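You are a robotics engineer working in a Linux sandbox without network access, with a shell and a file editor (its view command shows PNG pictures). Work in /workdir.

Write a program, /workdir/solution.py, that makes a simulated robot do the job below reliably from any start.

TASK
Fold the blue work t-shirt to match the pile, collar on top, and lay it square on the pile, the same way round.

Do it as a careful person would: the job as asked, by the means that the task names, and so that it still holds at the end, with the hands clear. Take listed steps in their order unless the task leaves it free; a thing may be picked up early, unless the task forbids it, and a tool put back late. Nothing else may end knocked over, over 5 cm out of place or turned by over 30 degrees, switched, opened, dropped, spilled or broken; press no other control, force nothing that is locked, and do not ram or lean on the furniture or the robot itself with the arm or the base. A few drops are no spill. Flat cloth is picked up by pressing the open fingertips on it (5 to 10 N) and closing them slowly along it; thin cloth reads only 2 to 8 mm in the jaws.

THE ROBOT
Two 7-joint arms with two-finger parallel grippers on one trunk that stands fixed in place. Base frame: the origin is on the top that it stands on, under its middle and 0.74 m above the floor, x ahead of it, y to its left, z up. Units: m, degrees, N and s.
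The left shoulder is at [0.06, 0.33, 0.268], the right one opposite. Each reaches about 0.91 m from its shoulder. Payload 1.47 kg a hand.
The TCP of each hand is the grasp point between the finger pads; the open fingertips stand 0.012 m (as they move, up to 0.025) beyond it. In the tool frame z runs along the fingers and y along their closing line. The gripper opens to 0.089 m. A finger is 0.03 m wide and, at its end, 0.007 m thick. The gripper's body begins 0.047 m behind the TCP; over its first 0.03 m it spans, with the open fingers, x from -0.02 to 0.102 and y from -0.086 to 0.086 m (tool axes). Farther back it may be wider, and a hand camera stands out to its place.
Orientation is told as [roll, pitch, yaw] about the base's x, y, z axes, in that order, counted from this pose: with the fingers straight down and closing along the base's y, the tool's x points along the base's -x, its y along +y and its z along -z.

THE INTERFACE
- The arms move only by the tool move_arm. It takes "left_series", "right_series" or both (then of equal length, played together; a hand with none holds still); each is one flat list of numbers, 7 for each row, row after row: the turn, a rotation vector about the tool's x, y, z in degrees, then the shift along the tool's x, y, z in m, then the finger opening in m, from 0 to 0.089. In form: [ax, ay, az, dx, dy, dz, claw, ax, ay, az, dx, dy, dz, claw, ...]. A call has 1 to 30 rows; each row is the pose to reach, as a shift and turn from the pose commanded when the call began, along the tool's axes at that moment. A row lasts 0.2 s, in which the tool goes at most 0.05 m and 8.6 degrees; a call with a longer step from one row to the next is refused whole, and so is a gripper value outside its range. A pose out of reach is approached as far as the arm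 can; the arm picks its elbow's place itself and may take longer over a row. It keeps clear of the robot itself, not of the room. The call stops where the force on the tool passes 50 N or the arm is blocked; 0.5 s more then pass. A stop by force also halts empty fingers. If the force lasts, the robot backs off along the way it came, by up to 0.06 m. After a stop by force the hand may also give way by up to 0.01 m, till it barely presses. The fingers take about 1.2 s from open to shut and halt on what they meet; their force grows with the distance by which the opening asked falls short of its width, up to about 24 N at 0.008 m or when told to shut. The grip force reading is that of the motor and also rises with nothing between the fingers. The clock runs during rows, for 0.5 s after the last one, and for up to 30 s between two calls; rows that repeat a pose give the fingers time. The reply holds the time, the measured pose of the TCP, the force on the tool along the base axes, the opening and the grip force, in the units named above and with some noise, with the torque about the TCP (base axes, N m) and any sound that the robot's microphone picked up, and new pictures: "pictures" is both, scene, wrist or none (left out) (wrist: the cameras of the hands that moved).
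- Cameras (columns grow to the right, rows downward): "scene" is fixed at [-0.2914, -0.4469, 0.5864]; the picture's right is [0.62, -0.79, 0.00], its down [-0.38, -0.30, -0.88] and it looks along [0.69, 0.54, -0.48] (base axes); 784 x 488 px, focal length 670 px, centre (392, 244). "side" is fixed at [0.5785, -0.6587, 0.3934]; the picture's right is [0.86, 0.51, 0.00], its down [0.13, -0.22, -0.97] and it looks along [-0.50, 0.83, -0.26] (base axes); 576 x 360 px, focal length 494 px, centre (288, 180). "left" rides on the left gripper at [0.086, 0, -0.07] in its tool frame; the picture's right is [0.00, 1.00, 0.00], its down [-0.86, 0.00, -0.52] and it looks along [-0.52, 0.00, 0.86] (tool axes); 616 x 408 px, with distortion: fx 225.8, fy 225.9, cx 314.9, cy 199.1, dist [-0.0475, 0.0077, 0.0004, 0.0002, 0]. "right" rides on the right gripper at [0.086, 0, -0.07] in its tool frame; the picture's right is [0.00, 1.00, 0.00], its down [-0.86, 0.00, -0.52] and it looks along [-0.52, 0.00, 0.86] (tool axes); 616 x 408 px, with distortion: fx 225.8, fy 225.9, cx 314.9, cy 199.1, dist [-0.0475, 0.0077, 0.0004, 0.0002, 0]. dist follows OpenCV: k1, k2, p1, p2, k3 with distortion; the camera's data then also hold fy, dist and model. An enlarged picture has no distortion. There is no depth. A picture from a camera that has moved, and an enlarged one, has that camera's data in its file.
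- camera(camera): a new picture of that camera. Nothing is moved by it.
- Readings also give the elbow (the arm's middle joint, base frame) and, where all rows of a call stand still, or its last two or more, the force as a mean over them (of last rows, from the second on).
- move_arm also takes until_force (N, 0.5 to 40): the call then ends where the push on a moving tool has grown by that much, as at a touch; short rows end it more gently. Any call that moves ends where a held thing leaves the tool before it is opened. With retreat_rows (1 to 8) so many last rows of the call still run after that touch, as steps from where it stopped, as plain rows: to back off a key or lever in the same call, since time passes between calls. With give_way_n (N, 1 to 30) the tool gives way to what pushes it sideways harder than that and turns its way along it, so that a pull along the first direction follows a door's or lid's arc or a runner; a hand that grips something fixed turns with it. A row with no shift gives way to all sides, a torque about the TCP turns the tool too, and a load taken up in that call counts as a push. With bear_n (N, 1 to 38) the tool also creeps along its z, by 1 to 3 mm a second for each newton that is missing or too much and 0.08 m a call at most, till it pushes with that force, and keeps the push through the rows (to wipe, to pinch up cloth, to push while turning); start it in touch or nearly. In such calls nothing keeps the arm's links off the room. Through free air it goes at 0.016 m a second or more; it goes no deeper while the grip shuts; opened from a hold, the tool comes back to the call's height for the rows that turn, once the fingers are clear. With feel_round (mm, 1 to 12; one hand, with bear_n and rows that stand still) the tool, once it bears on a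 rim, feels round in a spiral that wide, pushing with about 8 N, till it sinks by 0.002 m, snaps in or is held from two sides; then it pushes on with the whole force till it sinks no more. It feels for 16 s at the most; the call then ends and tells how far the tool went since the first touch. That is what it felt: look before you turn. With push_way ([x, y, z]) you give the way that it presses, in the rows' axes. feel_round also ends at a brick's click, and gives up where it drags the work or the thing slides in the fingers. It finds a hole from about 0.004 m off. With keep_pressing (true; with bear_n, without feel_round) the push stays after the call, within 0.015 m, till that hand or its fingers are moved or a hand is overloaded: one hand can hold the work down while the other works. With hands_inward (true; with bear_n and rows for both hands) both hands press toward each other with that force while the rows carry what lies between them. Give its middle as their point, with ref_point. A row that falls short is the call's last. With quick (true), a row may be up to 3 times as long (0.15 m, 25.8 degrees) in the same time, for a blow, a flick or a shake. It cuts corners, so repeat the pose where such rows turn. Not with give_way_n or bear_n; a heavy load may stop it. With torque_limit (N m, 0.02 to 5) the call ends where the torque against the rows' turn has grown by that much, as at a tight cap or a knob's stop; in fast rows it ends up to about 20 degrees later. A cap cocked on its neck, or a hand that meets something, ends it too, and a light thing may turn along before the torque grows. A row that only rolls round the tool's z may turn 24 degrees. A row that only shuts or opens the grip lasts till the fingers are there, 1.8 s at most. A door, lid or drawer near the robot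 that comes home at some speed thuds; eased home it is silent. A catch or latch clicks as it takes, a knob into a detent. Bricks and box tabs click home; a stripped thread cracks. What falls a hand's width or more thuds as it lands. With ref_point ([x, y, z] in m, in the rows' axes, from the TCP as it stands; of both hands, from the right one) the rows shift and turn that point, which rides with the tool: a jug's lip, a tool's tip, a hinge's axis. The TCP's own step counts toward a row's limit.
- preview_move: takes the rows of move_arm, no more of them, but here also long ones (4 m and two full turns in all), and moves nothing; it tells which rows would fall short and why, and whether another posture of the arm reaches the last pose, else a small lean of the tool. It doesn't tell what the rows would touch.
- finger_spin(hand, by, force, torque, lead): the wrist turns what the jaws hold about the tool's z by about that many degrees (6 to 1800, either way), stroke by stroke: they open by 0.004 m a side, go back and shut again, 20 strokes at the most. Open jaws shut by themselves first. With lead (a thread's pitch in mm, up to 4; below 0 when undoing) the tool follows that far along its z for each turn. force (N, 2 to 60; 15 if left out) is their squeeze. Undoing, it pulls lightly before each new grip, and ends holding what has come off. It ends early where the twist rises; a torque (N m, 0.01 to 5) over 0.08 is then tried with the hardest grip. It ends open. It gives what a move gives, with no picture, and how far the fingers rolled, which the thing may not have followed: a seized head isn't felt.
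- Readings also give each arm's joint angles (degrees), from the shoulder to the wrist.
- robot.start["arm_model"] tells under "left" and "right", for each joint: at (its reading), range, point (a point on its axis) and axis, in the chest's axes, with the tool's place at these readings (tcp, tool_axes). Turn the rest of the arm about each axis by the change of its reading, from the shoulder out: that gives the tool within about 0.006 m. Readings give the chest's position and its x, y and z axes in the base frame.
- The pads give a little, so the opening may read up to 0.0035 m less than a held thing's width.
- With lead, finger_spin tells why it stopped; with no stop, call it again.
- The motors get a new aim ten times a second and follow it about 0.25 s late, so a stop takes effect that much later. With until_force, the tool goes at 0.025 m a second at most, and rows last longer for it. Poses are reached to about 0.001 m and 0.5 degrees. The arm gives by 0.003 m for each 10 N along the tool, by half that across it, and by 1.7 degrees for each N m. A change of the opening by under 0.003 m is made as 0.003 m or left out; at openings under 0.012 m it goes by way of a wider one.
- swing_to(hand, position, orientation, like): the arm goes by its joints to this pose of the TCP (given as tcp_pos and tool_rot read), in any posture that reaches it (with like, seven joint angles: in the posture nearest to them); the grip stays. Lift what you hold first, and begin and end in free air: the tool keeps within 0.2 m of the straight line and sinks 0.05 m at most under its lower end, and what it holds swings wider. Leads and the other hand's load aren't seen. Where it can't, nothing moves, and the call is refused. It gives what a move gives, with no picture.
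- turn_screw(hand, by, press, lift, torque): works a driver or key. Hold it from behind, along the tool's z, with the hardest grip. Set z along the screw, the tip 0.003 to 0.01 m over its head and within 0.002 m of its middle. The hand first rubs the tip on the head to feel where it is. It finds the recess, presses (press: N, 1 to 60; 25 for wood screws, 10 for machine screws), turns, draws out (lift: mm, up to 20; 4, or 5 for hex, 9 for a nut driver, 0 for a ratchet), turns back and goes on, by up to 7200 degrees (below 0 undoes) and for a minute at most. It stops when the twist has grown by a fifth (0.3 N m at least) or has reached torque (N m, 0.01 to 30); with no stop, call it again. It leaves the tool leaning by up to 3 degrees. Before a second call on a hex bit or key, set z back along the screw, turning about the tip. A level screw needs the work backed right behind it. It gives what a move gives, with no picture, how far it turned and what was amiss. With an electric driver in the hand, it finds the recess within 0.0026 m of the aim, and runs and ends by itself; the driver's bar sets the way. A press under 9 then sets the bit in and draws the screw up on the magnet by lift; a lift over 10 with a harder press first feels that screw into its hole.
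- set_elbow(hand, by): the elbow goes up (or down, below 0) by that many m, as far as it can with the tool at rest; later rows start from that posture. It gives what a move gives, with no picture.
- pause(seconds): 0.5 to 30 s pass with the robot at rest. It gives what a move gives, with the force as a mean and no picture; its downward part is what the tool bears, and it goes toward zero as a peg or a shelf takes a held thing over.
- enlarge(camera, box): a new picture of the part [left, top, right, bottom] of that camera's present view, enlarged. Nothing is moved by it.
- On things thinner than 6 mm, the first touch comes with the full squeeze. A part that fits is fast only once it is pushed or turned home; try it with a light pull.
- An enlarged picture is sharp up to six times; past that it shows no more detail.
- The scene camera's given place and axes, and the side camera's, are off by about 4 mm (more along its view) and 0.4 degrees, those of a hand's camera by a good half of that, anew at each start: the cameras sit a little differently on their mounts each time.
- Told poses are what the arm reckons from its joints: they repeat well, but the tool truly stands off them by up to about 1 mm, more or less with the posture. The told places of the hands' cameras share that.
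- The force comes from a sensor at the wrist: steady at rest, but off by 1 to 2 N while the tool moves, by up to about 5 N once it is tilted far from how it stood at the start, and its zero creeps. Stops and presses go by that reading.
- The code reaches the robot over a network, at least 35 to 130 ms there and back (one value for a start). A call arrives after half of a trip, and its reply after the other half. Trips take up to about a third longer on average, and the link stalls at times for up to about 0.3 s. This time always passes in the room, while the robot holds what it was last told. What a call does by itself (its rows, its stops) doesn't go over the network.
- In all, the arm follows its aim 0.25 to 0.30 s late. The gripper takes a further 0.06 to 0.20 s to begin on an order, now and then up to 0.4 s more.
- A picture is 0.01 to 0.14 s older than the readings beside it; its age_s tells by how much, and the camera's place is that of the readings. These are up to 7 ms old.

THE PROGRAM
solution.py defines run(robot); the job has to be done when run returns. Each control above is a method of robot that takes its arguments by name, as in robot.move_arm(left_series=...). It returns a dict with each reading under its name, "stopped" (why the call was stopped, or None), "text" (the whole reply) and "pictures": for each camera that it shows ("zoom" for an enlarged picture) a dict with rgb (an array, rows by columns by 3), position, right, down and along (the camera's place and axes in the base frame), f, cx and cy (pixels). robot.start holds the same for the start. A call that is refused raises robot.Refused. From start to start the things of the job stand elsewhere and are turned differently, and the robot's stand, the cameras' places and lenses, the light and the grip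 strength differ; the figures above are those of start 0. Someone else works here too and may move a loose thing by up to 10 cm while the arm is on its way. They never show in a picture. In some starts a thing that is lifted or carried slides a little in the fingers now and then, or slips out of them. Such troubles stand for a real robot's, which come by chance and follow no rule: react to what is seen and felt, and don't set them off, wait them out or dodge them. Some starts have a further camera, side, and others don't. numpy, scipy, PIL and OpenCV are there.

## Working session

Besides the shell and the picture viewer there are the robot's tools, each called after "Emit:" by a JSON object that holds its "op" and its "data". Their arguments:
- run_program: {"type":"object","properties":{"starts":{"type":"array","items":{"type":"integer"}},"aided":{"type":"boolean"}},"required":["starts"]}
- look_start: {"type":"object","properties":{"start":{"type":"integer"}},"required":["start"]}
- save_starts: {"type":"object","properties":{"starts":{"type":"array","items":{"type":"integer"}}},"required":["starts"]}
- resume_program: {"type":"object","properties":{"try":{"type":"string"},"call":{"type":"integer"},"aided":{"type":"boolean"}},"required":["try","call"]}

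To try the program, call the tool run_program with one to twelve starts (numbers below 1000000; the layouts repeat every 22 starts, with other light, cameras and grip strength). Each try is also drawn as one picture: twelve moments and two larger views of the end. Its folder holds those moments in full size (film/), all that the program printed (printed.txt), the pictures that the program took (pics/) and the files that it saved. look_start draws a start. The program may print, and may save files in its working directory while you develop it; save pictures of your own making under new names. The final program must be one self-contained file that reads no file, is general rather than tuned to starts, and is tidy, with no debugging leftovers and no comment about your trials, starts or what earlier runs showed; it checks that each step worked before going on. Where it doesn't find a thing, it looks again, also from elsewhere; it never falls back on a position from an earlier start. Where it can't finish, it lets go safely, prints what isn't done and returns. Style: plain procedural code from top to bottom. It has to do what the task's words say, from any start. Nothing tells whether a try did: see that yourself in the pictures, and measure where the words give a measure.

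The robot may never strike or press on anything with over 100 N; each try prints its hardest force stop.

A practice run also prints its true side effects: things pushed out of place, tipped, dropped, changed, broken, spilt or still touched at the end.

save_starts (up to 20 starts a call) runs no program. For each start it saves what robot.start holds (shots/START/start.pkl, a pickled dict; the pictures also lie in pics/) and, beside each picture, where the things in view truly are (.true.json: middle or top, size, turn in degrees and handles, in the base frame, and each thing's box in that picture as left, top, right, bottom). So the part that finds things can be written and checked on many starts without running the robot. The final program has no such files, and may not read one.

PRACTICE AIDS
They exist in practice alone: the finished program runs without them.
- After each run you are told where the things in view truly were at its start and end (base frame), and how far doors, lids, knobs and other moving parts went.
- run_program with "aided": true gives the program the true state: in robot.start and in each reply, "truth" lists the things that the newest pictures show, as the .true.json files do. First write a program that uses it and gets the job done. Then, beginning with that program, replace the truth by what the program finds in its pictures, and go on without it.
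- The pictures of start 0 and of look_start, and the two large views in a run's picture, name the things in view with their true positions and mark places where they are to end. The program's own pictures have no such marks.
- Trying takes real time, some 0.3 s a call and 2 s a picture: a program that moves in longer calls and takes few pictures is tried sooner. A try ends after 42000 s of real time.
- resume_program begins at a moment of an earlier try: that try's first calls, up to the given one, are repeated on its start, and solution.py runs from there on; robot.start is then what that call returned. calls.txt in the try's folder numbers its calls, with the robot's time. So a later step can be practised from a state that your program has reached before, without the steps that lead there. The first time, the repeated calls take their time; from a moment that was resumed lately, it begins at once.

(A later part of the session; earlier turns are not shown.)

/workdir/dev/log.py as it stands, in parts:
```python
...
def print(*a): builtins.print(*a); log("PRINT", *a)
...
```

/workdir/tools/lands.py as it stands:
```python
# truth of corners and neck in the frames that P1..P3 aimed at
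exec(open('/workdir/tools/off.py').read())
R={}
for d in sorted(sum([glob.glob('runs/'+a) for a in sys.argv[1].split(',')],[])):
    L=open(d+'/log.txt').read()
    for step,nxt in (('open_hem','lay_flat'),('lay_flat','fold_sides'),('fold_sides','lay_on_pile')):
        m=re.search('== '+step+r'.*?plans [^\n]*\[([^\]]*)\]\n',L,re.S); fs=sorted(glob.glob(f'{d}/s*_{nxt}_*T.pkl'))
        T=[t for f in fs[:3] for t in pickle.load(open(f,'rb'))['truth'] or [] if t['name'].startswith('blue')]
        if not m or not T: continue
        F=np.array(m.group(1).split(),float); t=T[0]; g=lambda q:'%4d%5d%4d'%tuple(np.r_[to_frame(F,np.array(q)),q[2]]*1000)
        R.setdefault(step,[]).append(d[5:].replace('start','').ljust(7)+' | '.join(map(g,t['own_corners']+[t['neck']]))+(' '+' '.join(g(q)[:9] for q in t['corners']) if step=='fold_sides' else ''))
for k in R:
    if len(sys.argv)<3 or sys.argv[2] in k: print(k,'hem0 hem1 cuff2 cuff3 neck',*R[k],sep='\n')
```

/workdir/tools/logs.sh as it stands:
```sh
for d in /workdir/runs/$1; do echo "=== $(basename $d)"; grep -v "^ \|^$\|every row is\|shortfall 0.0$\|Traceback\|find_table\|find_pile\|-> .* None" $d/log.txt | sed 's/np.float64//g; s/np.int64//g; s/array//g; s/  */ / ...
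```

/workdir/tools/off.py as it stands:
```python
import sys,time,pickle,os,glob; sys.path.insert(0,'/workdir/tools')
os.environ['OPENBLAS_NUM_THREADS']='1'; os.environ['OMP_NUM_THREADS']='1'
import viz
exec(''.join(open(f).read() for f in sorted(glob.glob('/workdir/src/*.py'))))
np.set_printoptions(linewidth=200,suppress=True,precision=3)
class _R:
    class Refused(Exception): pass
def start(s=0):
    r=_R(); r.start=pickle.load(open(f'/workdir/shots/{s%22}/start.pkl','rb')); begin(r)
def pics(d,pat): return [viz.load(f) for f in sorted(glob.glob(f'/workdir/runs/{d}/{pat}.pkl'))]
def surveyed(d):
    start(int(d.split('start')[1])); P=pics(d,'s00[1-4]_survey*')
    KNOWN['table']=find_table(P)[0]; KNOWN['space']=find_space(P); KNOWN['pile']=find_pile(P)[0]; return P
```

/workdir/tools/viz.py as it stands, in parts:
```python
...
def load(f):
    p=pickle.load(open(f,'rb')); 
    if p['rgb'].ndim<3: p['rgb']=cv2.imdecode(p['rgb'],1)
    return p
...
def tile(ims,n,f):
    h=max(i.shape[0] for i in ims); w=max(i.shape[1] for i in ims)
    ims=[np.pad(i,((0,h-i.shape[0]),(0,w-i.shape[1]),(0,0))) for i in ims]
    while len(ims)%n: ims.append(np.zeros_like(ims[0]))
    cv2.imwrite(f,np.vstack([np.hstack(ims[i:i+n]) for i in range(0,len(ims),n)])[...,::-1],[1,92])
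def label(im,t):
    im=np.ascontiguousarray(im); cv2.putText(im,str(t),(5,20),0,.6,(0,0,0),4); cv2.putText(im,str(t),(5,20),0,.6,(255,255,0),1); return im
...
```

Emit:
{"op": "run_program", "data": {"starts": [22,50,27,60,29,25], "aided": true}}

```text
start 22: the program ran to its end; ended at 357 s after 135 calls; force stops 0; side effects: work tee is still touched; picture: runs/022_start22/film.png
truly, at the start (base frame, m): blue work t-shirt middle [0.246, -0.046, 0.019], its own corners (two of the hem, then the upper outer ends) [[0.33, -0.265, 0.002], [0.164, 0.165, 0.001], [0.09, 0.211, 0.021], [0.361, -0.33, 0.013]], the middle of its top edge [0.156, -0.067, 0.015], 30% lying open
truly, at the end (base frame, m): blue work t-shirt middle [0.198, -0.592, 0.072], its own corners (two of the hem, then the upper outer ends) [[0.074, -0.625, 0.071], [0.112, -0.515, 0.063], [0.114, -0.59, 0.079], [0.086, -0.618, 0.076]], the middle of its top edge [0.015, -0.569, 0.061], 30% lying open; folded work t-shirt middle [0.187, -0.591, 0.049], turned 88.0 degrees; folded work t-shirt middle [0.176, -0.583, 0.029], turned 89.0 degrees; folded work t-shirt middle [0.171, -0.586, 0.009], turned 86.0 degrees

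start 50: the program ran to its end; ended at 428 s after 157 calls; force stops 0; side effects: work tee is still touched; picture: runs/022_start50/film.png
truly, at the start (base frame, m): blue work t-shirt middle [0.207, -0.007, 0.019], its own corners (two of the hem, then the upper outer ends) [[0.198, -0.244, 0.002], [0.221, 0.219, 0.001], [0.162, 0.295, 0.017], [0.202, -0.311, 0.015]], the middle of its top edge [0.122, 0.013, 0.03], 30% lying open
truly, at the end (base frame, m): blue work t-shirt middle [0.2, -0.603, 0.074], its own corners (two of the hem, then the upper outer ends) [[0.147, -0.625, 0.06], [0.161, -0.613, 0.068], [0.116, -0.561, 0.065], [0.127, -0.605, 0.069]], the middle of its top edge [-0.017, -0.573, 0.038], 31% lying open; folded work t-shirt middle [0.192, -0.576, 0.049], turned 84.0 degrees; folded work t-shirt middle [0.183, -0.565, 0.029], turned 85.0 degrees; folded work t-shirt middle [0.177, -0.567, 0.009], turned 83.0 degrees
Setback in lay_on_pile: the left hand does not hold the cloth

start 27: the program ran to its end; ended at 348 s after 136 calls; force stops 0; side effects: work tee is still touched; picture: runs/022_start27/film.png
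truly, at the start (base frame, m): blue work t-shirt middle [0.28, 0.023, 0.019], its own corners (two of the hem, then the upper outer ends) [[0.471, -0.121, 0.002], [0.089, 0.144, 0.002], [0.005, 0.136, 0.01], [0.536, -0.15, 0.01]], the middle of its top edge [0.206, -0.06, 0.002], 31% lying open; folded work t-shirt middle [0.547, -0.457, 0.049], turned 142.0 degrees
truly, at the end (base frame, m): blue work t-shirt middle [0.546, -0.438, 0.073], its own corners (two of the hem, then the upper outer ends) [[0.55, -0.575, 0.06], [0.428, -0.493, 0.064], [0.447, -0.51, 0.066], [0.511, -0.523, 0.077]], the middle of its top edge [0.44, -0.583, 0.061], 31% lying open; folded work t-shirt middle [0.547, -0.457, 0.049], turned 142.0 degrees; folded work t-shirt middle [0.542, -0.464, 0.029], turned 143.0 degrees; folded work t-shirt middle [0.543, -0.473, 0.009], turned 141.0 degrees

start 60: the program ran to its end; ended at 386 s after 146 calls; force stops 0; side effects: work tee is still touched; picture: runs/022_start60/film.png
truly, at the start (base frame, m): blue work t-shirt middle [0.152, -0.049, 0.02], its own corners (two of the hem, then the upper outer ends) [[0.238, -0.27, 0.002], [0.073, 0.162, 0.002], [-0.023, 0.212, 0.017], [0.254, -0.347, 0.016]], the middle of its top edge [0.134, -0.036, 0.041], 28% lying open; folded work t-shirt middle [0.528, -0.394, 0.049], turned 124.0 degrees; folded work t-shirt middle [0.514, -0.391, 0.029], turned 125.0 degrees; folded work t-shirt middle [0.515, -0.401, 0.009], turned 123.0 degrees
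truly, at the end (base frame, m): blue work t-shirt middle [0.514, -0.35, 0.071], its own corners (two of the hem, then the upper outer ends) [[0.443, -0.494, 0.064], [0.389, -0.354, 0.061], [0.457, -0.373, 0.064], [0.417, -0.412, 0.063]], the middle of its top edge [0.353, -0.442, 0.061], 29% lying open; folded work t-shirt middle [0.528, -0.394, 0.049], turned 124.0 degrees; folded work t-shirt middle [0.514, -0.391, 0.029], turned 125.0 degrees; folded work t-shirt middle [0.515, -0.401, 0.009], turned 123.0 degrees

start 29: the program ran to its end; ended at 416 s after 159 calls; force stops 0; side effects: work tee is still touched; picture: runs/022_start29/film.png
truly, at the start (base frame, m): blue work t-shirt middle [0.222, 0.047, 0.019], its own corners (two of the hem, then the upper outer ends) [[0.221, 0.281, 0.002], [0.236, -0.182, 0.002], [0.296, -0.239, 0.013], [0.207, 0.347, 0.017]], the middle of its top edge [0.305, 0.033, 0.038], 30% lying open
truly, at the end (base frame, m): blue work t-shirt middle [0.21, 0.567, 0.076], its own corners (two of the hem, then the upper outer ends) [[0.257, 0.687, 0.072], [0.312, 0.491, 0.064], [0.314, 0.565, 0.06], [0.306, 0.605, 0.08]], the middle of its top edge [0.425, 0.574, 0.049], 30% lying open; folded work t-shirt middle [0.224, 0.579, 0.049], turned -88.0 degrees; folded work t-shirt middle [0.233, 0.577, 0.029], turned -87.0 degrees; folded work t-shirt middle [0.239, 0.581, 0.009], turned -90.0 degrees
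Setback in lay_on_pile: the left hand does not hold the cloth

start 25: the program ran to its end; ended at 344 s after 132 calls; force stops 0; side effects: work tee is still touched; picture: runs/022_start25/film.png
truly, at the start (base frame, m): blue work t-shirt middle [0.293, 0.327, 0.019], its own corners (two of the hem, then the upper outer ends) [[0.279, 0.09, 0.002], [0.301, 0.55, 0.002], [0.243, 0.627, 0.018], [0.28, 0.023, 0.012]], the middle of its top edge [0.209, 0.361, 0.034], 30% lying open; folded work t-shirt middle [0.362, -0.247, 0.049], turned 95.0 degrees; folded work t-shirt middle [0.353, -0.249, 0.029], turned 96.0 degrees
truly, at the end (base frame, m): blue work t-shirt middle [0.378, -0.237, 0.076], its own corners (two of the hem, then the upper outer ends) [[0.249, -0.311, 0.06], [0.264, -0.191, 0.061], [0.288, -0.183, 0.072], [0.286, -0.272, 0.083]], the middle of its top edge [0.189, -0.233, 0.063], 28% lying open; folded work t-shirt middle [0.362, -0.247, 0.049], turned 95.0 degrees; folded work t-shirt middle [0.353, -0.249, 0.029], turned 96.0 degrees; folded work t-shirt middle [0.347, -0.253, 0.009], turned 93.0 degrees
```

```bash
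cd /workdir; for s in 22 50 27 60 29 25; do echo "#### $s"; sed -n '/== lay_on_pile/,$p' runs/022_start$s/log.txt | grep -v -E 'at \[0\.3[78].* 0\.52|preview_move every|shortfall 0.0$' | cut -c1-165; done; python3 tools/packs.py '022*' 440 1
```

```text
#### 22
[83 223] == lay_on_pile () wall 2213
[88 240]   find_print [  0.259  -0.595 177.34 ]
[93 250]   find_print [ 0.356 -0.031 87.929]
[93 250]  plans 6 14.6s [14, 30, 39, 1238, 1501] 0
[96 276]  at [ 0.43  -0.143  0.138] [ 0.267 -0.141  0.129] err [0.003 0.001] dq [2. 1.] w [88.8 88.8] F [1. 1.]
[100 278]  at [ 0.433 -0.143  0.018] [ 0.263 -0.143  0.008] err [0.001 0.   ] dq [0. 1.] w [70. 70.] F [1. 1.]
[101 284]  pinched [ 0.426 -0.145  0.012] [ 0.264 -0.142  0.006] [6.8 6.8]
[102 286]  at [ 0.433 -0.145  0.205] [ 0.261 -0.143  0.196] err [0.005 0.003] dq [2. 1.] w [6.4 6.8] F [1. 2.]
[103 291]  at [-0.024 -0.51   0.425] [-0.028 -0.664  0.416] err [0.002 0.003] dq [5. 1.] w [6.4 6.4] F [1. 2.]
[104 295]  taut 0.167 -> 0.187 lean [51.  8.] w [6.4 6.4] dF [0.5 0.8]
[107 295]   TRUE 0 N [247  -7  85] hem [198  19 133] [188 -43 132]
[109 298]   TRUE +0.012 N [259 -22  94] hem [198  11 134] [190 -48 142]
[111 300]   TRUE -0.012 N [244  -7  84] hem [197  21 132] [186 -45 131]
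[112 303]  at [ 0.161 -0.507  0.279] [ 0.152 -0.683  0.27 ] err [0.001 0.001] dq [1. 0.] w [6.4 6.4] F [1. 1.]
[115 307]  at [ 0.343 -0.518  0.094] [ 0.334 -0.691  0.086] err [0.001 0.001] dq [ 2. 13.] w [6.4 6.8] F [1. 1.]
[117 310]  at [ 0.343 -0.52   0.191] [ 0.336 -0.692  0.184] err [0.001 0.001] dq [ 2. 12.] w [34.4 34.8] F [1. 1.]
[117 310]    -> lay_on_pile None
[117 310] == square_up () wall 3080
[122 331]   find_print [  0.253  -0.598 177.257]
[122 331]   pack off [0.006 0.008] 1.617942456820316
[129 331]  plans 2 1.2s [8, 8] 357.3396223863891
[134 357]  pinched [0.381 0.24  0.525] [ 0.07  -0.502  0.069] [88.8  6.8]
[135 357] Traceback (most recent call last):
  File "solution.py", line 1156, in run
    globals().get("experiment", _run)(robot)
    ~~~~~~~~~~~~~~~~~~~~~~~~~~~~~~~~~^^^^^^^
  File "solution.py", line 1049, in run
    steps[done]()
    ~~~~~~~~~~~^^
  File "solution.py", line 1180, in square_up
    pull(from_frame(P, (.11, -.085)), from_frame(P, (.11, -.11)), P[2] + 90); find_pack()
    ~~~~^^^^^^^^^^^^^^^^^^^^^^^^^^^^^^^^^^^^^^^^^^^^^^^^^^^^^^^^^^^^^^^^^^^^
  File "solution.py", line 1019, in pull
    take(plan, 0.04, 0.0015, sides)
    ~~~~^^^^^^^^^^^^^^^^^^^^^^^^^^^
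  File "solution.py", line 858, in take
    follow(postures, sides)
    ~~~~~~^^^^^^^^^^^^^^^^^
  File "solution.py", line 1103, in g
    if after: after(r, *a, **k)
              ~~~~~^^^^^^^^^^^^
  File "solution.py", line 1111, in _followed
    want = np.array([arm_chain(i, postures[-1:, i])[2][0] for i in (0, 1)])
                     ~~~~~~~~~~~~~~~~~~~~~~~~~~~~~~~~~^^^
IndexError: index 0 is out of bounds for axis 0 with size 0

[135 357] END wall 3281
#### 50
[83 230] == lay_on_pile () wall 1716
[88 246]   find_print [  0.263  -0.587 173.904]
[93 256]   find_print [  0.353  -0.171 -90.231]
[93 256]  plans 6 13.1s [21, 21, 37, 38, 46] 0
[96 284]  at [ 0.27  -0.064  0.138] [ 0.438 -0.058  0.127] err [0.001 0.002] dq [13.  7.] w [88.4 88.8] F [1. 1.]
[100 286]  at [ 0.269 -0.062  0.016] [ 0.437 -0.056  0.008] err [0.001 0.001] dq [13.  5.] w [69.6 70. ] F [1. 1.]
[101 292]  pinched [ 0.277 -0.065  0.01 ] [ 0.438 -0.055  0.006] [3.6 7.6]
[101 292] PRINT Setback in lay_on_pile: the left hand does not hold the cloth
[103 296]  at [ 0.271 -0.061  0.132] [ 0.439 -0.057  0.124] err [0.005 0.005] dq [14.  7.] w [34.7 34.7] F [1. 1.]
[103 296] == lay_on_pile () wall 1999
[108 313]   find_print [  0.263  -0.588 174.021]
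[113 323]   find_print [  0.358  -0.144 -87.58 ]
[113 323]  plans 6 9.7s [16, 16, 33, 40, 41] 0
[116 347]  at [ 0.277 -0.035  0.137] [ 0.441 -0.028  0.129] err [0.002 0.002] dq [4. 5.] w [88.8 88.8] F [1. 1.]
[120 350]  at [ 0.272 -0.035  0.017] [ 0.441 -0.03   0.008] err [0.001 0.001] dq [5. 3.] w [70. 70.] F [1. 1.]
[121 357]  pinched [ 0.278 -0.038  0.009] [ 0.442 -0.028  0.006] [5.6 9.2]
[122 359]  at [ 0.273 -0.034  0.204] [ 0.442 -0.031  0.197] err [0.004 0.005] dq [7. 4.] w [5.6 8.9] F [1. 1.]
[123 365]  at [-0.015 -0.486  0.421] [-0.035 -0.637  0.41 ] err [0.002 0.006] dq [7. 4.] w [5.6 8.3] F [1. 1.]
[124 369]  taut 0.165 -> 0.184 lean [48.  6.] w [5.6 8.3] dF [0.4 0.8]
[127 369]   TRUE 0 N [240  -6  16] hem [169  43 181] [175  37 197]
[129 372]   TRUE +0.012 N [235 -26  23] hem [171  38 182] [180  25 199]
[131 374]   TRUE -0.012 N [236  -5  15] hem [167  49 181] [173  38 197]
[132 377]  at [ 0.171 -0.497  0.279] [ 0.152 -0.666  0.27 ] err [0.002 0.   ] dq [0. 1.] w [5.6 8.3] F [1. 1.]
[135 381]  at [ 0.349 -0.517  0.091] [ 0.331 -0.686  0.086] err [0.002 0.001] dq [ 1. 13.] w [5.6 8.3] F [1. 2.]
[137 384]  at [ 0.351 -0.519  0.192] [ 0.334 -0.687  0.184] err [0.001 0.   ] dq [ 1. 12.] w [34.3 34.3] F [2. 1.]
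[137 384]    -> lay_on_pile None
[137 384] == square_up () wall 3009
[142 405]   find_print [  0.242  -0.592 171.316]
[142 405]   pack off [0.02  0.003] -3.1179449402345654
[150 405]  plans 2 1.2s [9, 9] 174.02050209834
[156 428]  pinched [0.381 0.24  0.525] [ 0.08  -0.483  0.069] [88.8  3.6]
[157 428] Traceback (most recent call last):
  File "solution.py", line 1156, in run
    globals().get("experiment", _run)(robot)
    ~~~~~~~~~~~~~~~~~~~~~~~~~~~~~~~~~^^^^^^^
  File "solution.py", line 1049, in run
    steps[done]()
    ~~~~~~~~~~~^^
  File "solution.py", line 1180, in square_up
    pull(from_frame(P, (.11, -.085)), from_frame(P, (.11, -.11)), P[2] + 90); find_pack()
    ~~~~^^^^^^^^^^^^^^^^^^^^^^^^^^^^^^^^^^^^^^^^^^^^^^^^^^^^^^^^^^^^^^^^^^^^
  File "solution.py", line 1019, in pull
    take(plan, 0.04, 0.0015, sides)
    ~~~~^^^^^^^^^^^^^^^^^^^^^^^^^^^
  File "solution.py", line 858, in take
    follow(postures, sides)
    ~~~~~~^^^^^^^^^^^^^^^^^
  File "solution.py", line 1103, in g
    if after: after(r, *a, **k)
              ~~~~~^^^^^^^^^^^^
  File "solution.py", line 1111, in _followed
    want = np.array([arm_chain(i, postures[-1:, i])[2][0] for i in (0, 1)])
                     ~~~~~~~~~~~~~~~~~~~~~~~~~~~~~~~~~^^^
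IndexError: index 0 is out of bounds for axis 0 with size 0

[157 428] END wall 3141
#### 27
[83 227] == lay_on_pile () wall 1706
[88 239]   find_print [   0.583   -0.394 -128.211]
[93 246]   find_print [  0.316   0.097 129.482]
[93 246]  plans 6 13.2s [26, 27, 42, 43, 51] 0
[96 272]  at [0.453 0.066 0.138] [ 0.326 -0.038  0.13 ] err [0.002 0.002] dq [2. 9.] w [88.8 88.8] F [2. 1.]
[100 274]  at [0.454 0.066 0.018] [ 0.325 -0.04   0.008] err [0.001 0.001] dq [ 2. 11.] w [69.9 69.9] F [2. 1.]
[101 284]  pinched [0.45  0.061 0.014] [ 0.326 -0.04   0.006] [6.5 7.3]
[102 286]  at [0.453 0.067 0.206] [ 0.325 -0.041  0.197] err [0.004 0.003] dq [3. 9.] w [6.5 7.3] F [2. 1.]
[103 292]  at [ 0.389 -0.522  0.422] [ 0.512 -0.617  0.413] err [0.001 0.003] dq [2. 5.] w [5.9 6.7] F [4. 1.]
[104 296]  taut 0.169 -> 0.188 lean [89.  5.] w [5.9 6.7] dF [1.1 1.6]
[107 296]   TRUE 0 N [202   5  91] hem [130  88 129] [172 -33 132]
[109 298]   TRUE +0.012 N [206 -15 100] hem [129  86 128] [172 -37 143]
[111 300]   TRUE -0.012 N [201   6  91] hem [129  94 128] [171 -32 132]
[112 303]  at [ 0.456 -0.423  0.28 ] [ 0.593 -0.53   0.27 ] err [0.001 0.001] dq [2. 1.] w [5.9 6.7] F [3. 1.]
[115 307]  at [ 0.568 -0.28   0.095] [ 0.704 -0.388  0.085] err [0.002 0.001] dq [0. 1.] w [5.9 6.7] F [2. 1.]
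[117 310]  at [ 0.568 -0.281  0.194] [ 0.705 -0.387  0.185] err [0.001 0.001] dq [0. 2.] w [35.1 34.8] F [2. 1.]
[117 310]    -> lay_on_pile None
[117 310] == square_up () wall 2726
[122 326]   find_print [   0.594   -0.408 -127.068]
[122 326]   pack off [0.004 0.012] 1.5143538971519206
[130 326]  plans 2 0.7s [0, 0] -128.21145898332378
[135 347]  pinched [0.381 0.24  0.524] [ 0.405 -0.485  0.067] [88.8  3.2]
[136 348] Traceback (most recent call last):
  File "solution.py", line 1156, in run
    globals().get("experiment", _run)(robot)
    ~~~~~~~~~~~~~~~~~~~~~~~~~~~~~~~~~^^^^^^^
  File "solution.py", line 1049, in run
    steps[done]()
    ~~~~~~~~~~~^^
  File "solution.py", line 1180, in square_up
    pull(from_frame(P, (.11, -.085)), from_frame(P, (.11, -.11)), P[2] + 90); find_pack()
    ~~~~^^^^^^^^^^^^^^^^^^^^^^^^^^^^^^^^^^^^^^^^^^^^^^^^^^^^^^^^^^^^^^^^^^^^
  File "solution.py", line 1019, in pull
    take(plan, 0.04, 0.0015, sides)
    ~~~~^^^^^^^^^^^^^^^^^^^^^^^^^^^
  File "solution.py", line 858, in take
    follow(postures, sides)
    ~~~~~~^^^^^^^^^^^^^^^^^
  File "solution.py", line 1103, in g
    if after: after(r, *a, **k)
              ~~~~~^^^^^^^^^^^^
  File "solution.py", line 1111, in _followed
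    want = np.array([arm_chain(i, postures[-1:, i])[2][0] for i in (0, 1)])
                     ~~~~~~~~~~~~~~~~~~~~~~~~~~~~~~~~~^^^
IndexError: index 0 is out of bounds for axis 0 with size 0

[136 348] END wall 2910
#### 60
[93 261] == lay_on_pile () wall 1745
[98 278]   find_print [   0.56    -0.318 -146.801]
[103 285]   find_print [  0.349  -0.024 -55.66 ]
[103 285]  plans 6 14.3s [6, 6, 22, 22, 30] 0
[106 310]  at [0.211 0.015 0.137] [0.349 0.116 0.13 ] err [0.002 0.002] dq [6. 1.] w [88.8 88.3] F [0. 0.]
[110 313]  at [0.211 0.016 0.015] [0.35  0.114 0.009] err [0.    0.002] dq [7. 2.] w [69.6 69.6] F [0. 1.]
[111 318]  pinched [0.215 0.016 0.011] [0.35  0.114 0.006] [7.1 7.6]
[112 320]  at [0.212 0.018 0.203] [0.349 0.113 0.196] err [0.004 0.005] dq [10.  3.] w [7.1 6.9] F [1. 1.]
[113 326]  at [ 0.279 -0.414  0.422] [ 0.365 -0.545  0.415] err [0.001 0.001] dq [7. 3.] w [6.9 6.9] F [1. 1.]
[114 330]  taut 0.165 -> 0.184 lean [42.  6.] w [6.9 6.9] dF [0.5 0.3]
[117 330]   TRUE 0 N [267  -3  88] hem [199  81 113] [203 -29 144]
[119 332]   TRUE +0.012 N [274 -22  98] hem [200  77 113] [206 -35 155]
[121 335]   TRUE -0.012 N [267  -3  88] hem [194  86 113] [205 -30 144]
[122 339]  at [ 0.428 -0.303  0.276] [ 0.524 -0.451  0.27 ] err [0.001 0.002] dq [0. 1.] w [6.9 6.9] F [1. 0.]
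[125 344]  at [ 0.581 -0.203  0.092] [ 0.677 -0.349  0.085] err [0.    0.001] dq [1. 1.] w [6.9 6.9] F [0. 1.]
[127 346]  at [ 0.582 -0.204  0.19 ] [ 0.678 -0.35   0.184] err [0.002 0.001] dq [1. 1.] w [34.9 34.9] F [1. 0.]
[127 346]    -> lay_on_pile None
[127 346] == square_up () wall 3303
[132 360]   find_print [   0.563   -0.336 -145.643]
[132 360]   pack off [0.008 0.012] 2.3167035613903124
[140 360]  plans 2 0.7s [0, 0] -146.80067649393968
[145 385]  pinched [0.381 0.24  0.526] [ 0.362 -0.345  0.065] [88.8  6.4]
[146 386] Traceback (most recent call last):
  File "solution.py", line 1156, in run
    globals().get("experiment", _run)(robot)
    ~~~~~~~~~~~~~~~~~~~~~~~~~~~~~~~~~^^^^^^^
  File "solution.py", line 1049, in run
    steps[done]()
    ~~~~~~~~~~~^^
  File "solution.py", line 1180, in square_up
    pull(from_frame(P, (.11, -.085)), from_frame(P, (.11, -.11)), P[2] + 90); find_pack()
    ~~~~^^^^^^^^^^^^^^^^^^^^^^^^^^^^^^^^^^^^^^^^^^^^^^^^^^^^^^^^^^^^^^^^^^^^
  File "solution.py", line 1019, in pull
    take(plan, 0.04, 0.0015, sides)
    ~~~~^^^^^^^^^^^^^^^^^^^^^^^^^^^
  File "solution.py", line 858, in take
    follow(postures, sides)
    ~~~~~~^^^^^^^^^^^^^^^^^
  File "solution.py", line 1103, in g
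    if after: after(r, *a, **k)
              ~~~~~^^^^^^^^^^^^
  File "solution.py", line 1111, in _followed
    want = np.array([arm_chain(i, postures[-1:, i])[2][0] for i in (0, 1)])
                     ~~~~~~~~~~~~~~~~~~~~~~~~~~~~~~~~~^^^
IndexError: index 0 is out of bounds for axis 0 with size 0

[146 386] END wall 3508
#### 29
[83 227] == lay_on_pile () wall 1500
[87 240]  at [0.222 0.582 0.499] [ 0.381 -0.24   0.524] err [0.001 0.   ] dq [2. 0.] w [88.8 88.4] F [0. 1.]
[88 240]   find_print [0.15  0.578 1.311]
[93 250]   find_print [ 0.424  0.144 80.963]
[93 250]  plans 6 13.0s [35, 36, 40, 60, 326] 2
[96 273]  at [0.327 0.046 0.129] [0.49 0.02 0.14] err [0.001 0.001] dq [1. 3.] w [88.8 88.4] F [0. 2.]
[100 276]  at [0.321 0.048 0.007] [0.488 0.02  0.018] err [0.001 0.001] dq [1. 2.] w [69.9 69.6] F [0. 2.]
[101 283]  pinched [0.322 0.047 0.004] [0.482 0.021 0.013] [4.4 6. ]
[101 283] PRINT Setback in lay_on_pile: the left hand does not hold the cloth
[103 286]  at [0.324 0.047 0.125] [0.488 0.019 0.136] err [0.003 0.004] dq [1. 2.] w [34.5 34.8] F [0. 1.]
[103 286] == lay_on_pile () wall 1808
[107 302]  at [0.224 0.582 0.499] [ 0.381 -0.24   0.524] err [0.001 0.001] dq [3. 3.] w [88.4 88.4] F [0. 1.]
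[108 302]   find_print [0.149 0.578 1.421]
[113 311]   find_print [ 0.419  0.122 84.393]
[113 311]  plans 6 13.6s [36, 36, 41, 62, 329] 2
[116 336]  at [0.316 0.023 0.129] [ 0.481 -0.     0.139] err [0.003 0.002] dq [1. 3.] w [88.4 88.4] F [0. 1.]
[120 338]  at [0.315 0.025 0.008] [ 0.482 -0.001  0.019] err [0.001 0.001] dq [1. 3.] w [70.5 69.6] F [1. 2.]
[121 346]  pinched [0.315 0.024 0.004] [0.476 0.001 0.012] [6.8 8.1]
[122 348]  at [0.314 0.024 0.197] [ 0.482 -0.001  0.208] err [0.002 0.003] dq [1. 3.] w [6.8 8.1] F [1. 1.]
[123 353]  at [0.406 0.671 0.413] [0.412 0.512 0.419] err [0.004 0.002] dq [2. 4.] w [6.8 7.5] F [1. 1.]
[124 357]   stop stopped in row 15 (left hand): the force on the tool changed
[124 357]  taut 0.168 -> 0.183 lean [19. 87.] w [6.8 7.5] dF [2.2 1.7]
[127 357]   TRUE 0 N [229 -11  53] hem [161 115 164] [196 -34 165]
[129 360]   TRUE +0.012 N [231 -29  62] hem [164 111 164] [195 -43 175]
[131 362]   TRUE -0.012 N [230 -13  53] hem [160 120 164] [196 -35 165]
[132 364]  at [0.25  0.669 0.27 ] [0.255 0.5   0.279] err [0.001 0.002] dq [0. 2.] w [6.8 7.5] F [1. 0.]
[135 368]  at [0.107 0.663 0.12 ] [0.108 0.493 0.131] err [0.001 0.001] dq [1. 1.] w [6.8 7.5] F [1. 1.]
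[137 370]  at [0.107 0.663 0.12 ] [0.118 0.498 0.201] err [0.029 0.001] dq [4. 2.] w [ 6.8 34.8] F [0. 1.]
[138 372]  at [0.066 0.66  0.086] [0.117 0.499 0.2  ] err [0.    0.001] dq [1. 1.] w [ 6.8 34.8] F [1. 1.]
[140 374]  at [0.067 0.665 0.182] [0.117 0.495 0.201] err [0.001 0.001] dq [1. 2.] w [34.8 34.8] F [1. 1.]
[140 374]    -> lay_on_pile None
[140 374] == square_up () wall 2812
[144 393]  at [0.223 0.582 0.502] [ 0.381 -0.24   0.525] err [0.002 0.001] dq [3. 3.] w [88.8 88.8] F [0. 1.]
[145 393]   find_print [ 0.166  0.575 15.355]
[145 393]   pack off [0.016 0.009] 11.103994871566044
[153 393]  plans 2 0.9s [0, 0] 181.42113615040427
[156 410]  at [0.336 0.498 0.189] [ 0.382 -0.239  0.525] err [0.001 0.001] dq [0. 4.] w [88.8 88.8] F [1. 1.]
[157 411]  at [0.332 0.497 0.078] [ 0.382 -0.239  0.525] err [0.001 0.001] dq [1. 4.] w [40.  88.8] F [1. 1.]
[158 415]  pinched [0.333 0.498 0.064] [ 0.382 -0.24   0.525] [ 4.8 88.8]
[159 416]  at [0.332 0.497 0.077] [ 0.382 -0.239  0.525] err [0.004 0.001] dq [1. 4.] w [ 4.8 88.8] F [1. 1.]
[159 416] Traceback (most recent call last):
  File "solution.py", line 1156, in run
    globals().get("experiment", _run)(robot)
    ~~~~~~~~~~~~~~~~~~~~~~~~~~~~~~~~~^^^^^^^
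  File "solution.py", line 1049, in run
    steps[done]()
    ~~~~~~~~~~~^^
  File "solution.py", line 1180, in square_up
    pull(from_frame(P, (.11, -.085)), from_frame(P, (.11, -.11)), P[2] + 90); find_pack()
    ~~~~^^^^^^^^^^^^^^^^^^^^^^^^^^^^^^^^^^^^^^^^^^^^^^^^^^^^^^^^^^^^^^^^^^^^
  File "solution.py", line 1019, in pull
    take(plan, 0.04, 0.0015, sides)
    ~~~~^^^^^^^^^^^^^^^^^^^^^^^^^^^
  File "solution.py", line 858, in take
    follow(postures, sides)
    ~~~~~~^^^^^^^^^^^^^^^^^
  File "solution.py", line 1103, in g
    if after: after(r, *a, **k)
              ~~~~~^^^^^^^^^^^^
  File "solution.py", line 1111, in _followed
    want = np.array([arm_chain(i, postures[-1:, i])[2][0] for i in (0, 1)])
                     ~~~~~~~~~~~~~~~~~~~~~~~~~~~~~~~~~^^^
IndexError: index 0 is out of bounds for axis 0 with size 0

[159 416] END wall 3014
#### 25
[81 229] == lay_on_pile () wall 1567
[86 243]   find_print [   0.433   -0.242 -175.117]
[89 246]   find_print [   0.343    0.172 -110.903]
[89 246]  plans 6 12.7s [10, 25, 26, 34, 41] 0
[92 269]  at [0.279 0.313 0.126] [0.446 0.255 0.131] err [0.003 0.002] dq [2. 2.] w [88.9 88.9] F [0. 1.]
[96 272]  at [0.278 0.316 0.008] [0.442 0.254 0.008] err [0.001 0.001] dq [3. 3.] w [69.9 69.5] F [0. 1.]
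[97 277]  pinched [0.279 0.317 0.007] [0.442 0.255 0.004] [7.2 4.9]
[98 280]  at [0.276 0.317 0.196] [0.441 0.256 0.194] err [0.002 0.006] dq [4. 5.] w [6.8 4.9] F [1. 1.]
[99 286]  at [ 0.142 -0.188  0.416] [ 0.154 -0.35   0.415] err [0.002 0.003] dq [5. 3.] w [6.8 4.9] F [1. 1.]
[100 290]  taut 0.167 -> 0.186 lean [16. 14.] w [6.8 4.9] dF [0.5 0.4]
[103 290]   TRUE 0 N [261 -15  87] hem [189  39 119] [193 -52 132]
[105 292]   TRUE +0.012 N [272 -32  97] hem [193  31 121] [191 -58 143]
[107 294]   TRUE -0.012 N [261 -15  87] hem [194  49 116] [195 -53 132]
[108 298]  at [ 0.324 -0.162  0.27 ] [ 0.338 -0.343  0.27 ] err [0.001 0.002] dq [1. 2.] w [6.8 4.9] F [1. 0.]
[111 302]  at [ 0.505 -0.145  0.084] [ 0.521 -0.326  0.085] err [0.001 0.   ] dq [1. 2.] w [6.8 4.9] F [1. 1.]
[113 306]  at [ 0.507 -0.147  0.183] [ 0.524 -0.326  0.182] err [0.001 0.002] dq [1. 2.] w [35. 35.] F [0. 0.]
[113 306]    -> lay_on_pile None
[113 306] == square_up () wall 2485
[118 321]   find_print [   0.43    -0.262 -174.49 ]
[118 321]   pack off [ 0.005 -0.001] 1.060242730483111
[126 321]  plans 2 1.4s [1, 1] -175.11695885349297
[131 343]  pinched [0.382 0.24  0.525] [ 0.244 -0.172  0.066] [88.9  4.2]
[132 344] Traceback (most recent call last):
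  File "solution.py", line 1156, in run
    globals().get("experiment", _run)(robot)
    ~~~~~~~~~~~~~~~~~~~~~~~~~~~~~~~~~^^^^^^^
  File "solution.py", line 1049, in run
    steps[done]()
    ~~~~~~~~~~~^^
  File "solution.py", line 1180, in square_up
    pull(from_frame(P, (.11, -.085)), from_frame(P, (.11, -.11)), P[2] + 90); find_pack()
    ~~~~^^^^^^^^^^^^^^^^^^^^^^^^^^^^^^^^^^^^^^^^^^^^^^^^^^^^^^^^^^^^^^^^^^^^
  File "solution.py", line 1019, in pull
    take(plan, 0.04, 0.0015, sides)
    ~~~~^^^^^^^^^^^^^^^^^^^^^^^^^^^
  File "solution.py", line 858, in take
    follow(postures, sides)
    ~~~~~~^^^^^^^^^^^^^^^^^
  File "solution.py", line 1103, in g
    if after: after(r, *a, **k)
              ~~~~~^^^^^^^^^^^^
  File "solution.py", line 1111, in _followed
    want = np.array([arm_chain(i, postures[-1:, i])[2][0] for i in (0, 1)])
                     ~~~~~~~~~~~~~~~~~~~~~~~~~~~~~~~~~^^^
IndexError: index 0 is out of bounds for axis 0 with size 0

[132 344] END wall 2775
```

View /workdir/view/a.jpg

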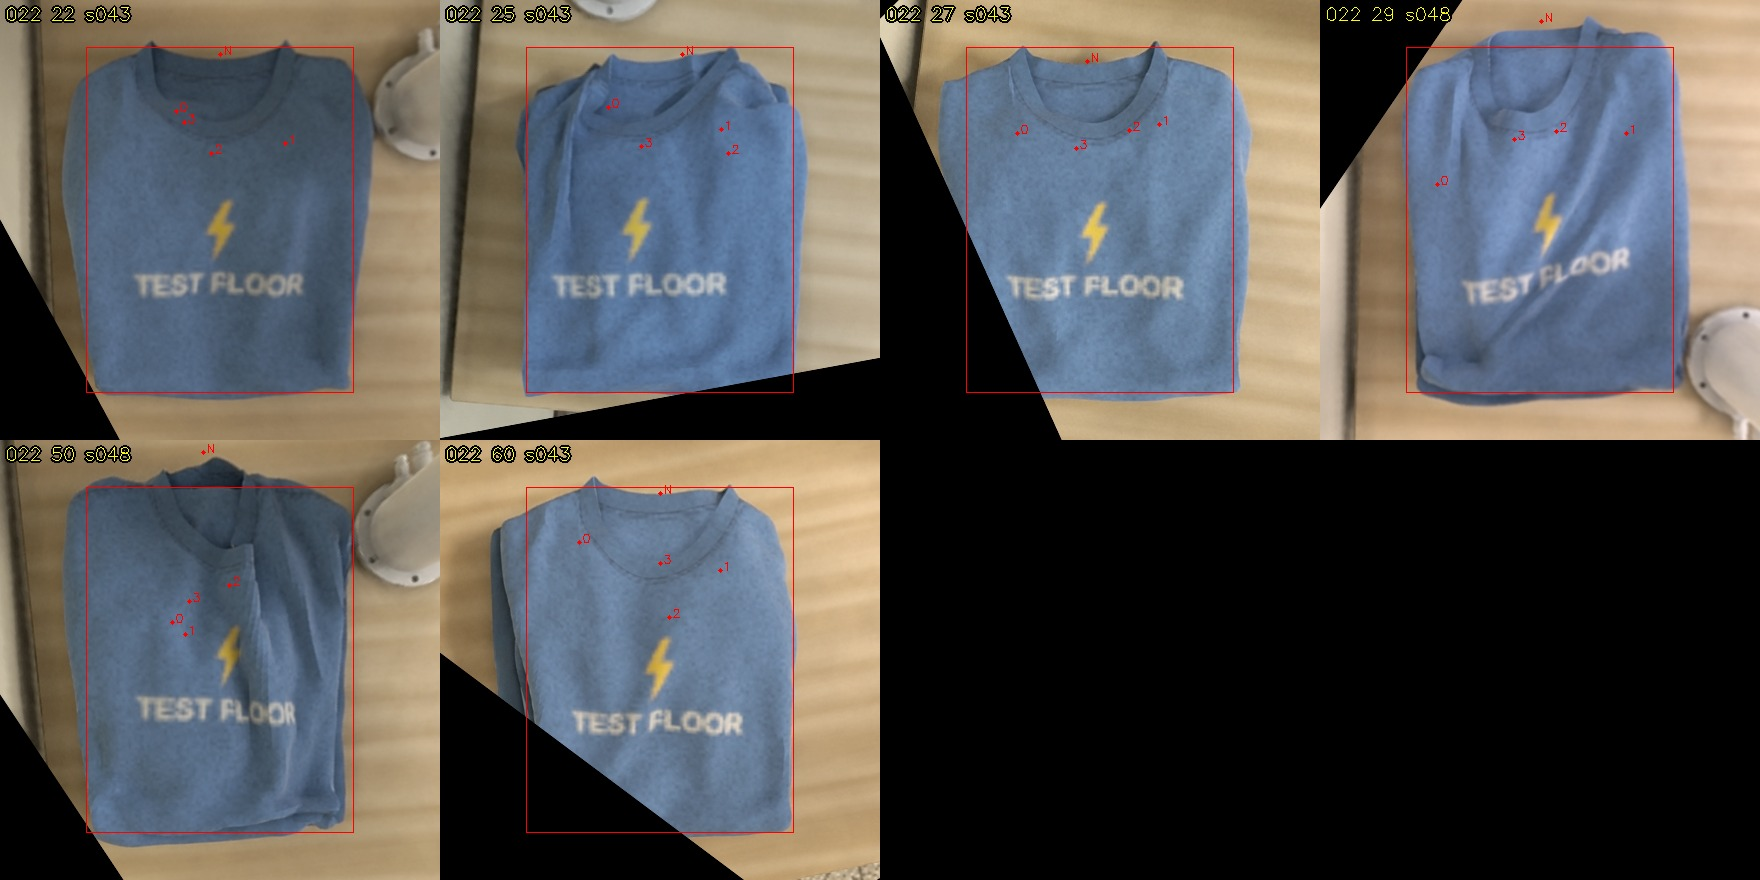

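```bash
cd /workdir
python3 tools/lands.py '022*'; python3 tools/tops.py '022*' .003 'flat|sides|pile' 6
```

```text
open_hem
hem0 hem1 cuff2 cuff3 neck
022_22  -45  208   2 |   -2 -257   2 |  218 -299  11 |  213  269  58 |  292    4   2
022_25  -25  217   2 |  -43 -236   2 |  260 -326   5 |  269  296   6 |  294   -1   2
022_27  -36  217   4 |  -28 -241   2 |  256 -253  19 |  287  245   3 |  326   -2   2
022_29  -23  222   2 |   -1 -245   2 |  273 -249  16 |  234  247  73 |  270    0  33
022_50  -54  217   2 |  -25 -258   2 |  288 -288   4 |  270  306   8 |  262  -15   2
022_60  -47  221   2 |   -2 -245   2 |  256 -248  13 |  255  265   9 |  323    1   2
lay_flat
hem0 hem1 cuff2 cuff3 neck
022_22  404 -230 -24 |  398  229 -40 |  138  236   5 |  112 -257   1 |   16    0   2
022_25  383 -219   2 |  402  219   9 |  111  232   1 |   91 -278   1 |   29    2   2
022_27  410 -229   2 |  415  207  15 |   39  192  25 |  108 -250   1 |  -12  -18   2
022_29  392 -234   2 |  418  204   3 |  115  196   1 |  142 -267   1 |  -28  -45   2
022_50  408 -214  11 |  395  237   2 |   62  183  29 |  127 -238   1 |   10   23   2
022_60  408 -221   2 |  407  225  -8 |  115  241   3 |  121 -233   6 |  -16    9   2
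fold_sides
hem0 hem1 cuff2 cuff3 neck
022_22 -343   23   4 | -312  -48   4 |  149   56   7 |  188  -48  10 |  303   -7   2 -333  -83  283 -137  287  126 -351   94
022_25 -333   23   2 | -333 -104   2 |  122  -34   1 |  198  -65  20 |  315  -13   2 -322  117 -327 -157  325  -78  286  112
022_27 -342   91   9 | -334  -82   2 |  137   50   8 |  169  -60  15 |  291    7   2  275 -130  284  121 -341  117 -343 -115
022_29 -340   45   2 | -342  -68   2 |  137   50   1 |  167  -58  13 |  306   -4   2 -340  121 -341 -107  283 -122  288  125
022_50 -266   15   2 | -317    3   2 |  182   48   5 |  159  -42   1 |  319    1   2  303  122 -311  118 -356 -101  300 -124
022_60  350  -37   2 |  315   61  17 | -159  -38   1 | -186   76  15 | -312   11   2  339 -116  349  116 -296  130 -301 -122
```

View /workdir/view/b.jpg

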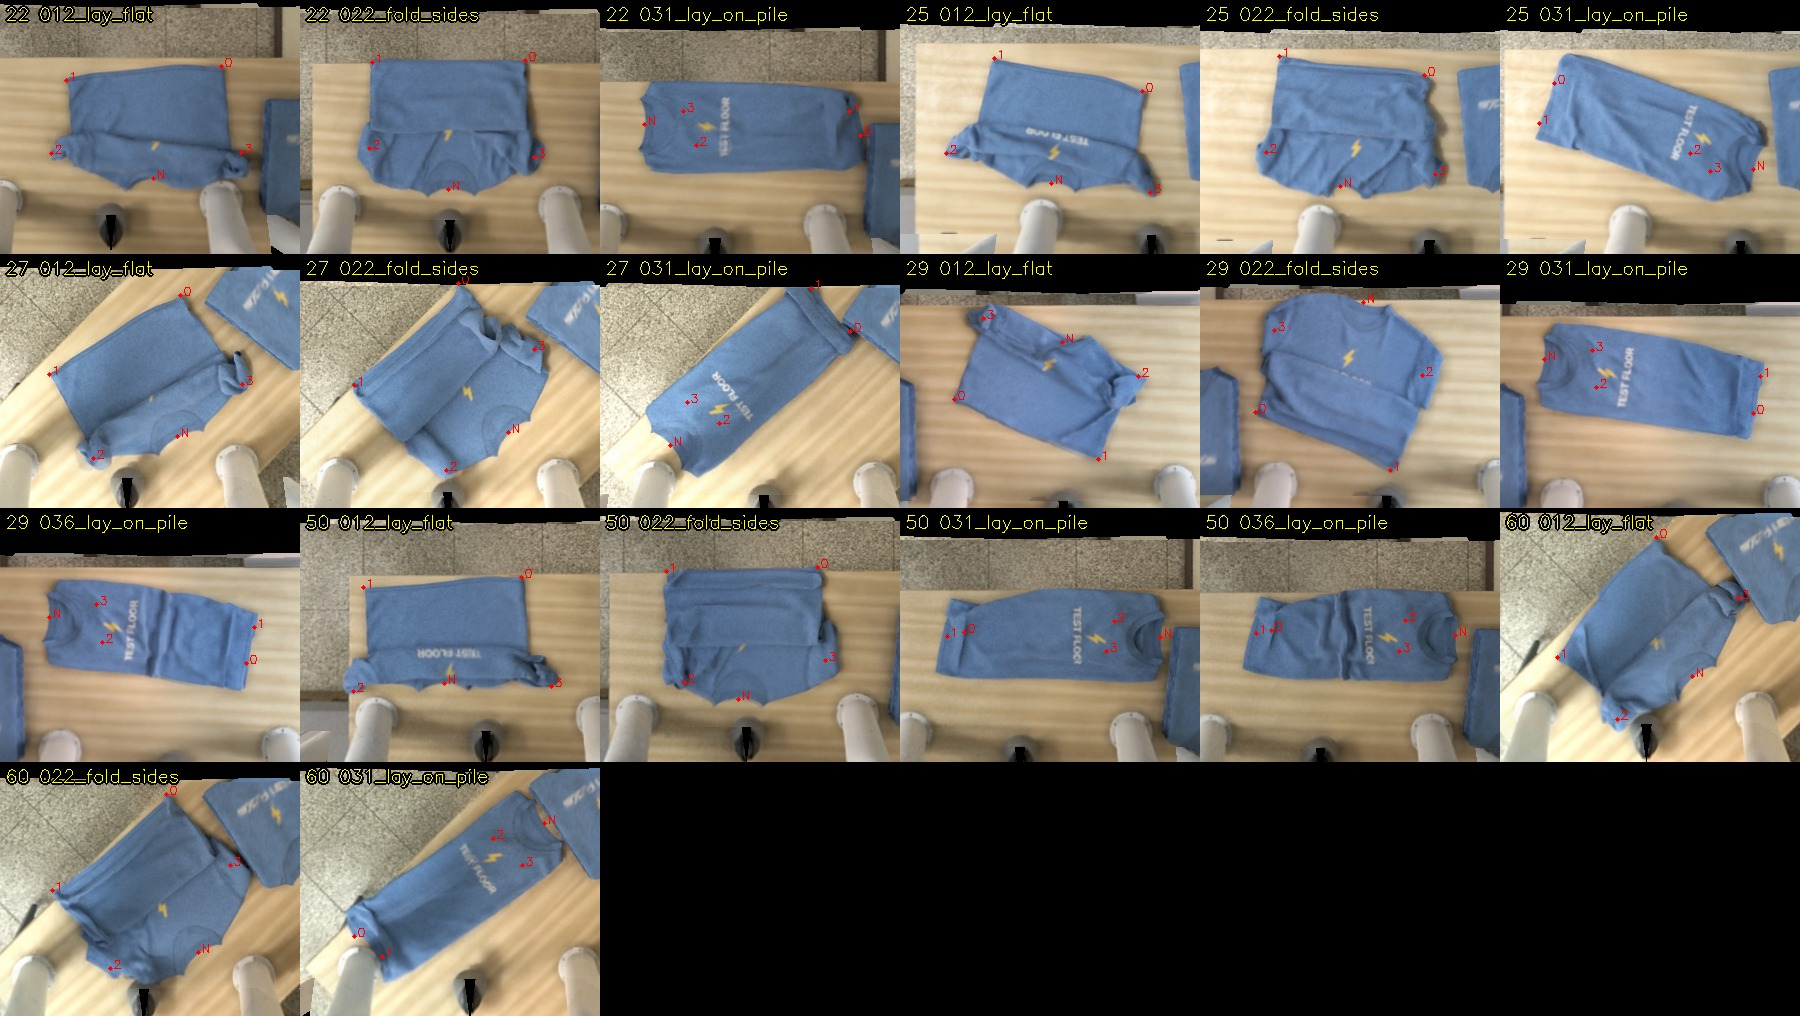

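```bash
cd /workdir && bash tools/logs.sh '022*' 'xxxx' | grep -E 'taut|start|crowded|!!.*short' | cut -c1-170; python3 tools/p4.py '022*' | grep -E 'measured|corners'
```

```text
=== 022_start22
[28 78] taut .551 -> .650 lean [22. 28.] w [4.8 3.2] dF [.5 .9]
[49 136] taut .404 -> .434 lean [35. 36.] w [4.4 3.2] dF [2.6 2.9]
[75 214] taut .547 -> .564 lean [17. 3.] w [3.2 4. ] dF [2.4 1.6]
[104 295] taut .167 -> .187 lean [51. 8.] w [6.4 6.4] dF [.5 .8]
=== 022_start25
[26 76] taut .551 -> .651 lean [34. 29.] w [5.3 4.2] dF [1.1 .5]
[47 139] taut .402 -> .441 lean [39. 46.] w [2.3 2.3] dF [2.8 2.7]
[73 220] taut .546 -> .572 lean [20. 14.] w [2.3 3. ] dF [2.5 2.5]
[100 290] taut .167 -> .186 lean [16. 14.] w [6.8 4.9] dF [.5 .4]
=== 022_start27
[28 76] taut .553 -> .653 lean [18. 33.] w [4.9 3.2] dF [.3 .5]
[49 138] taut .401 -> .433 lean [38. 28.] w [2.4 4.1] dF [1.8 2.1]
[75 218] taut .543 -> .560 lean [31. 5.] w [4.1 4.1] dF [2.1 2.1]
[104 296] taut .169 -> .188 lean [89. 5.] w [5.9 6.7] dF [1.1 1.6]
=== 022_start29
[28 84] taut .551 -> .651 lean [17. 15.] w [3.2 5.2] dF [1.3 .5]
[49 143] taut .404 -> .444 lean [59. 44.] w [2.3 2.9] dF [3. 2.6]
[75 218] taut .542 -> .565 lean [ 2. 10.] w [3.6 4. ] dF [2.3 1.8]
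[124 357] taut .168 -> .183 lean [19. 87.] w [6.8 7.5] dF [2.2 1.7]
=== 022_start50
[28 80] taut .549 -> .648 lean [28. 30.] w [5. 4.] dF [1.1 .9]
[49 137] taut .400 -> .443 lean [35. 36.] w [4. 2.3] dF [2.5 2.2]
[75 221] taut .546 -> .591 lean [ 6. 13.] w [2.6 3.6] dF [2.8 2.1]
[124 369] taut .165 -> .184 lean [48. 6.] w [5.6 8.3] dF [.4 .8]
=== 022_start60
[28 76] taut .550 -> .650 lean [16. 39.] w [5.2 3.2] dF [.4 .2]
[49 131] taut .401 -> .431 lean [36. 28.] w [3.2 3.6] dF [2.6 2.2]
[68 192] !! preview_move left hand would fall short row 14, 15 (row 14: the arm would meet the robot's body; short by .068 m and 14.0 degrees; another posture of the arm 
[73 210] !! preview_move left hand would fall short row 14, 15 (row 14: the arm would meet the robot's body; short by .07 m and 11.0 degrees; another posture of the arm r
[85 250] taut .545 -> .566 lean [50. 18.] w [3.6 4.1] dF [2. 2.]
[114 330] taut .165 -> .184 lean [42. 6.] w [6.9 6.9] dF [.5 .3]
runs/022_start22 pile [  0.187  -0.591 178.   ] measured off [-0.     0.001] -0.7
   corners [-173  133] [-174 -125] [ 148 -142] [149 152] top 0.102
runs/022_start25 pile [  0.362  -0.247 185.   ] measured off [0.001 0.001] -0.1
   corners [-183  139] [-176 -130] [184 -80] [127 138] top 0.11
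runs/022_start27 pile [  0.547  -0.457 232.   ] measured off [-0.    -0.011] -0.2
   corners [-175  122] [-174 -150] [ 144 -158] [147 154] top 0.097
runs/022_start29 pile [0.224 0.579 2.   ] measured off [-0.003  0.001] -0.6
   corners [-176  125] [-161 -137] [ 187 -125] [155 131] top 0.116
runs/022_start50 pile [  0.192  -0.576 174.   ] measured off [0.001 0.004] 0.0
   corners [-171 -121] [ 155 -135] [176 156] [-182  136] top 0.107
runs/022_start60 pile [  0.528  -0.394 214.   ] measured off [ 0.003 -0.046] -0.8
   corners [-171 -173] [ 149 -171] [147 120] [-174   86] top 0.1
```

```bash
cd /workdir && cat > /tmp/t.py <<'EOF'
exec(open('tools/off.py').read())
ims=[]
for d in ('022_start60','022_start27','022_start22','022_start25'):
    f=sorted(glob.glob(f'runs/{d}/s*lay_on_pile*.pkl'))[0]; p=viz.load(f); print(f,p['position'],p['along']); ims.append(viz.label(p['rgb'].copy(),d))
viz.tile(ims,2,'view/a.jpg')
EOF
python3 /tmp/t.py
```

```text
runs/022_start60/s030_lay_on_pile_rightT.pkl [ 0.544 -0.389  0.595] [-0.514  0.065 -0.855]
runs/022_start27/s030_lay_on_pile_rightT.pkl [ 0.567 -0.458  0.595] [-0.504  0.13  -0.854]
runs/022_start22/s030_lay_on_pile_rightT.pkl [ 0.227 -0.676  0.594] [-0.222  0.466 -0.856]
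runs/022_start25/s030_lay_on_pile_rightT.pkl [ 0.431 -0.229  0.595] [-0.501 -0.134 -0.855]
```

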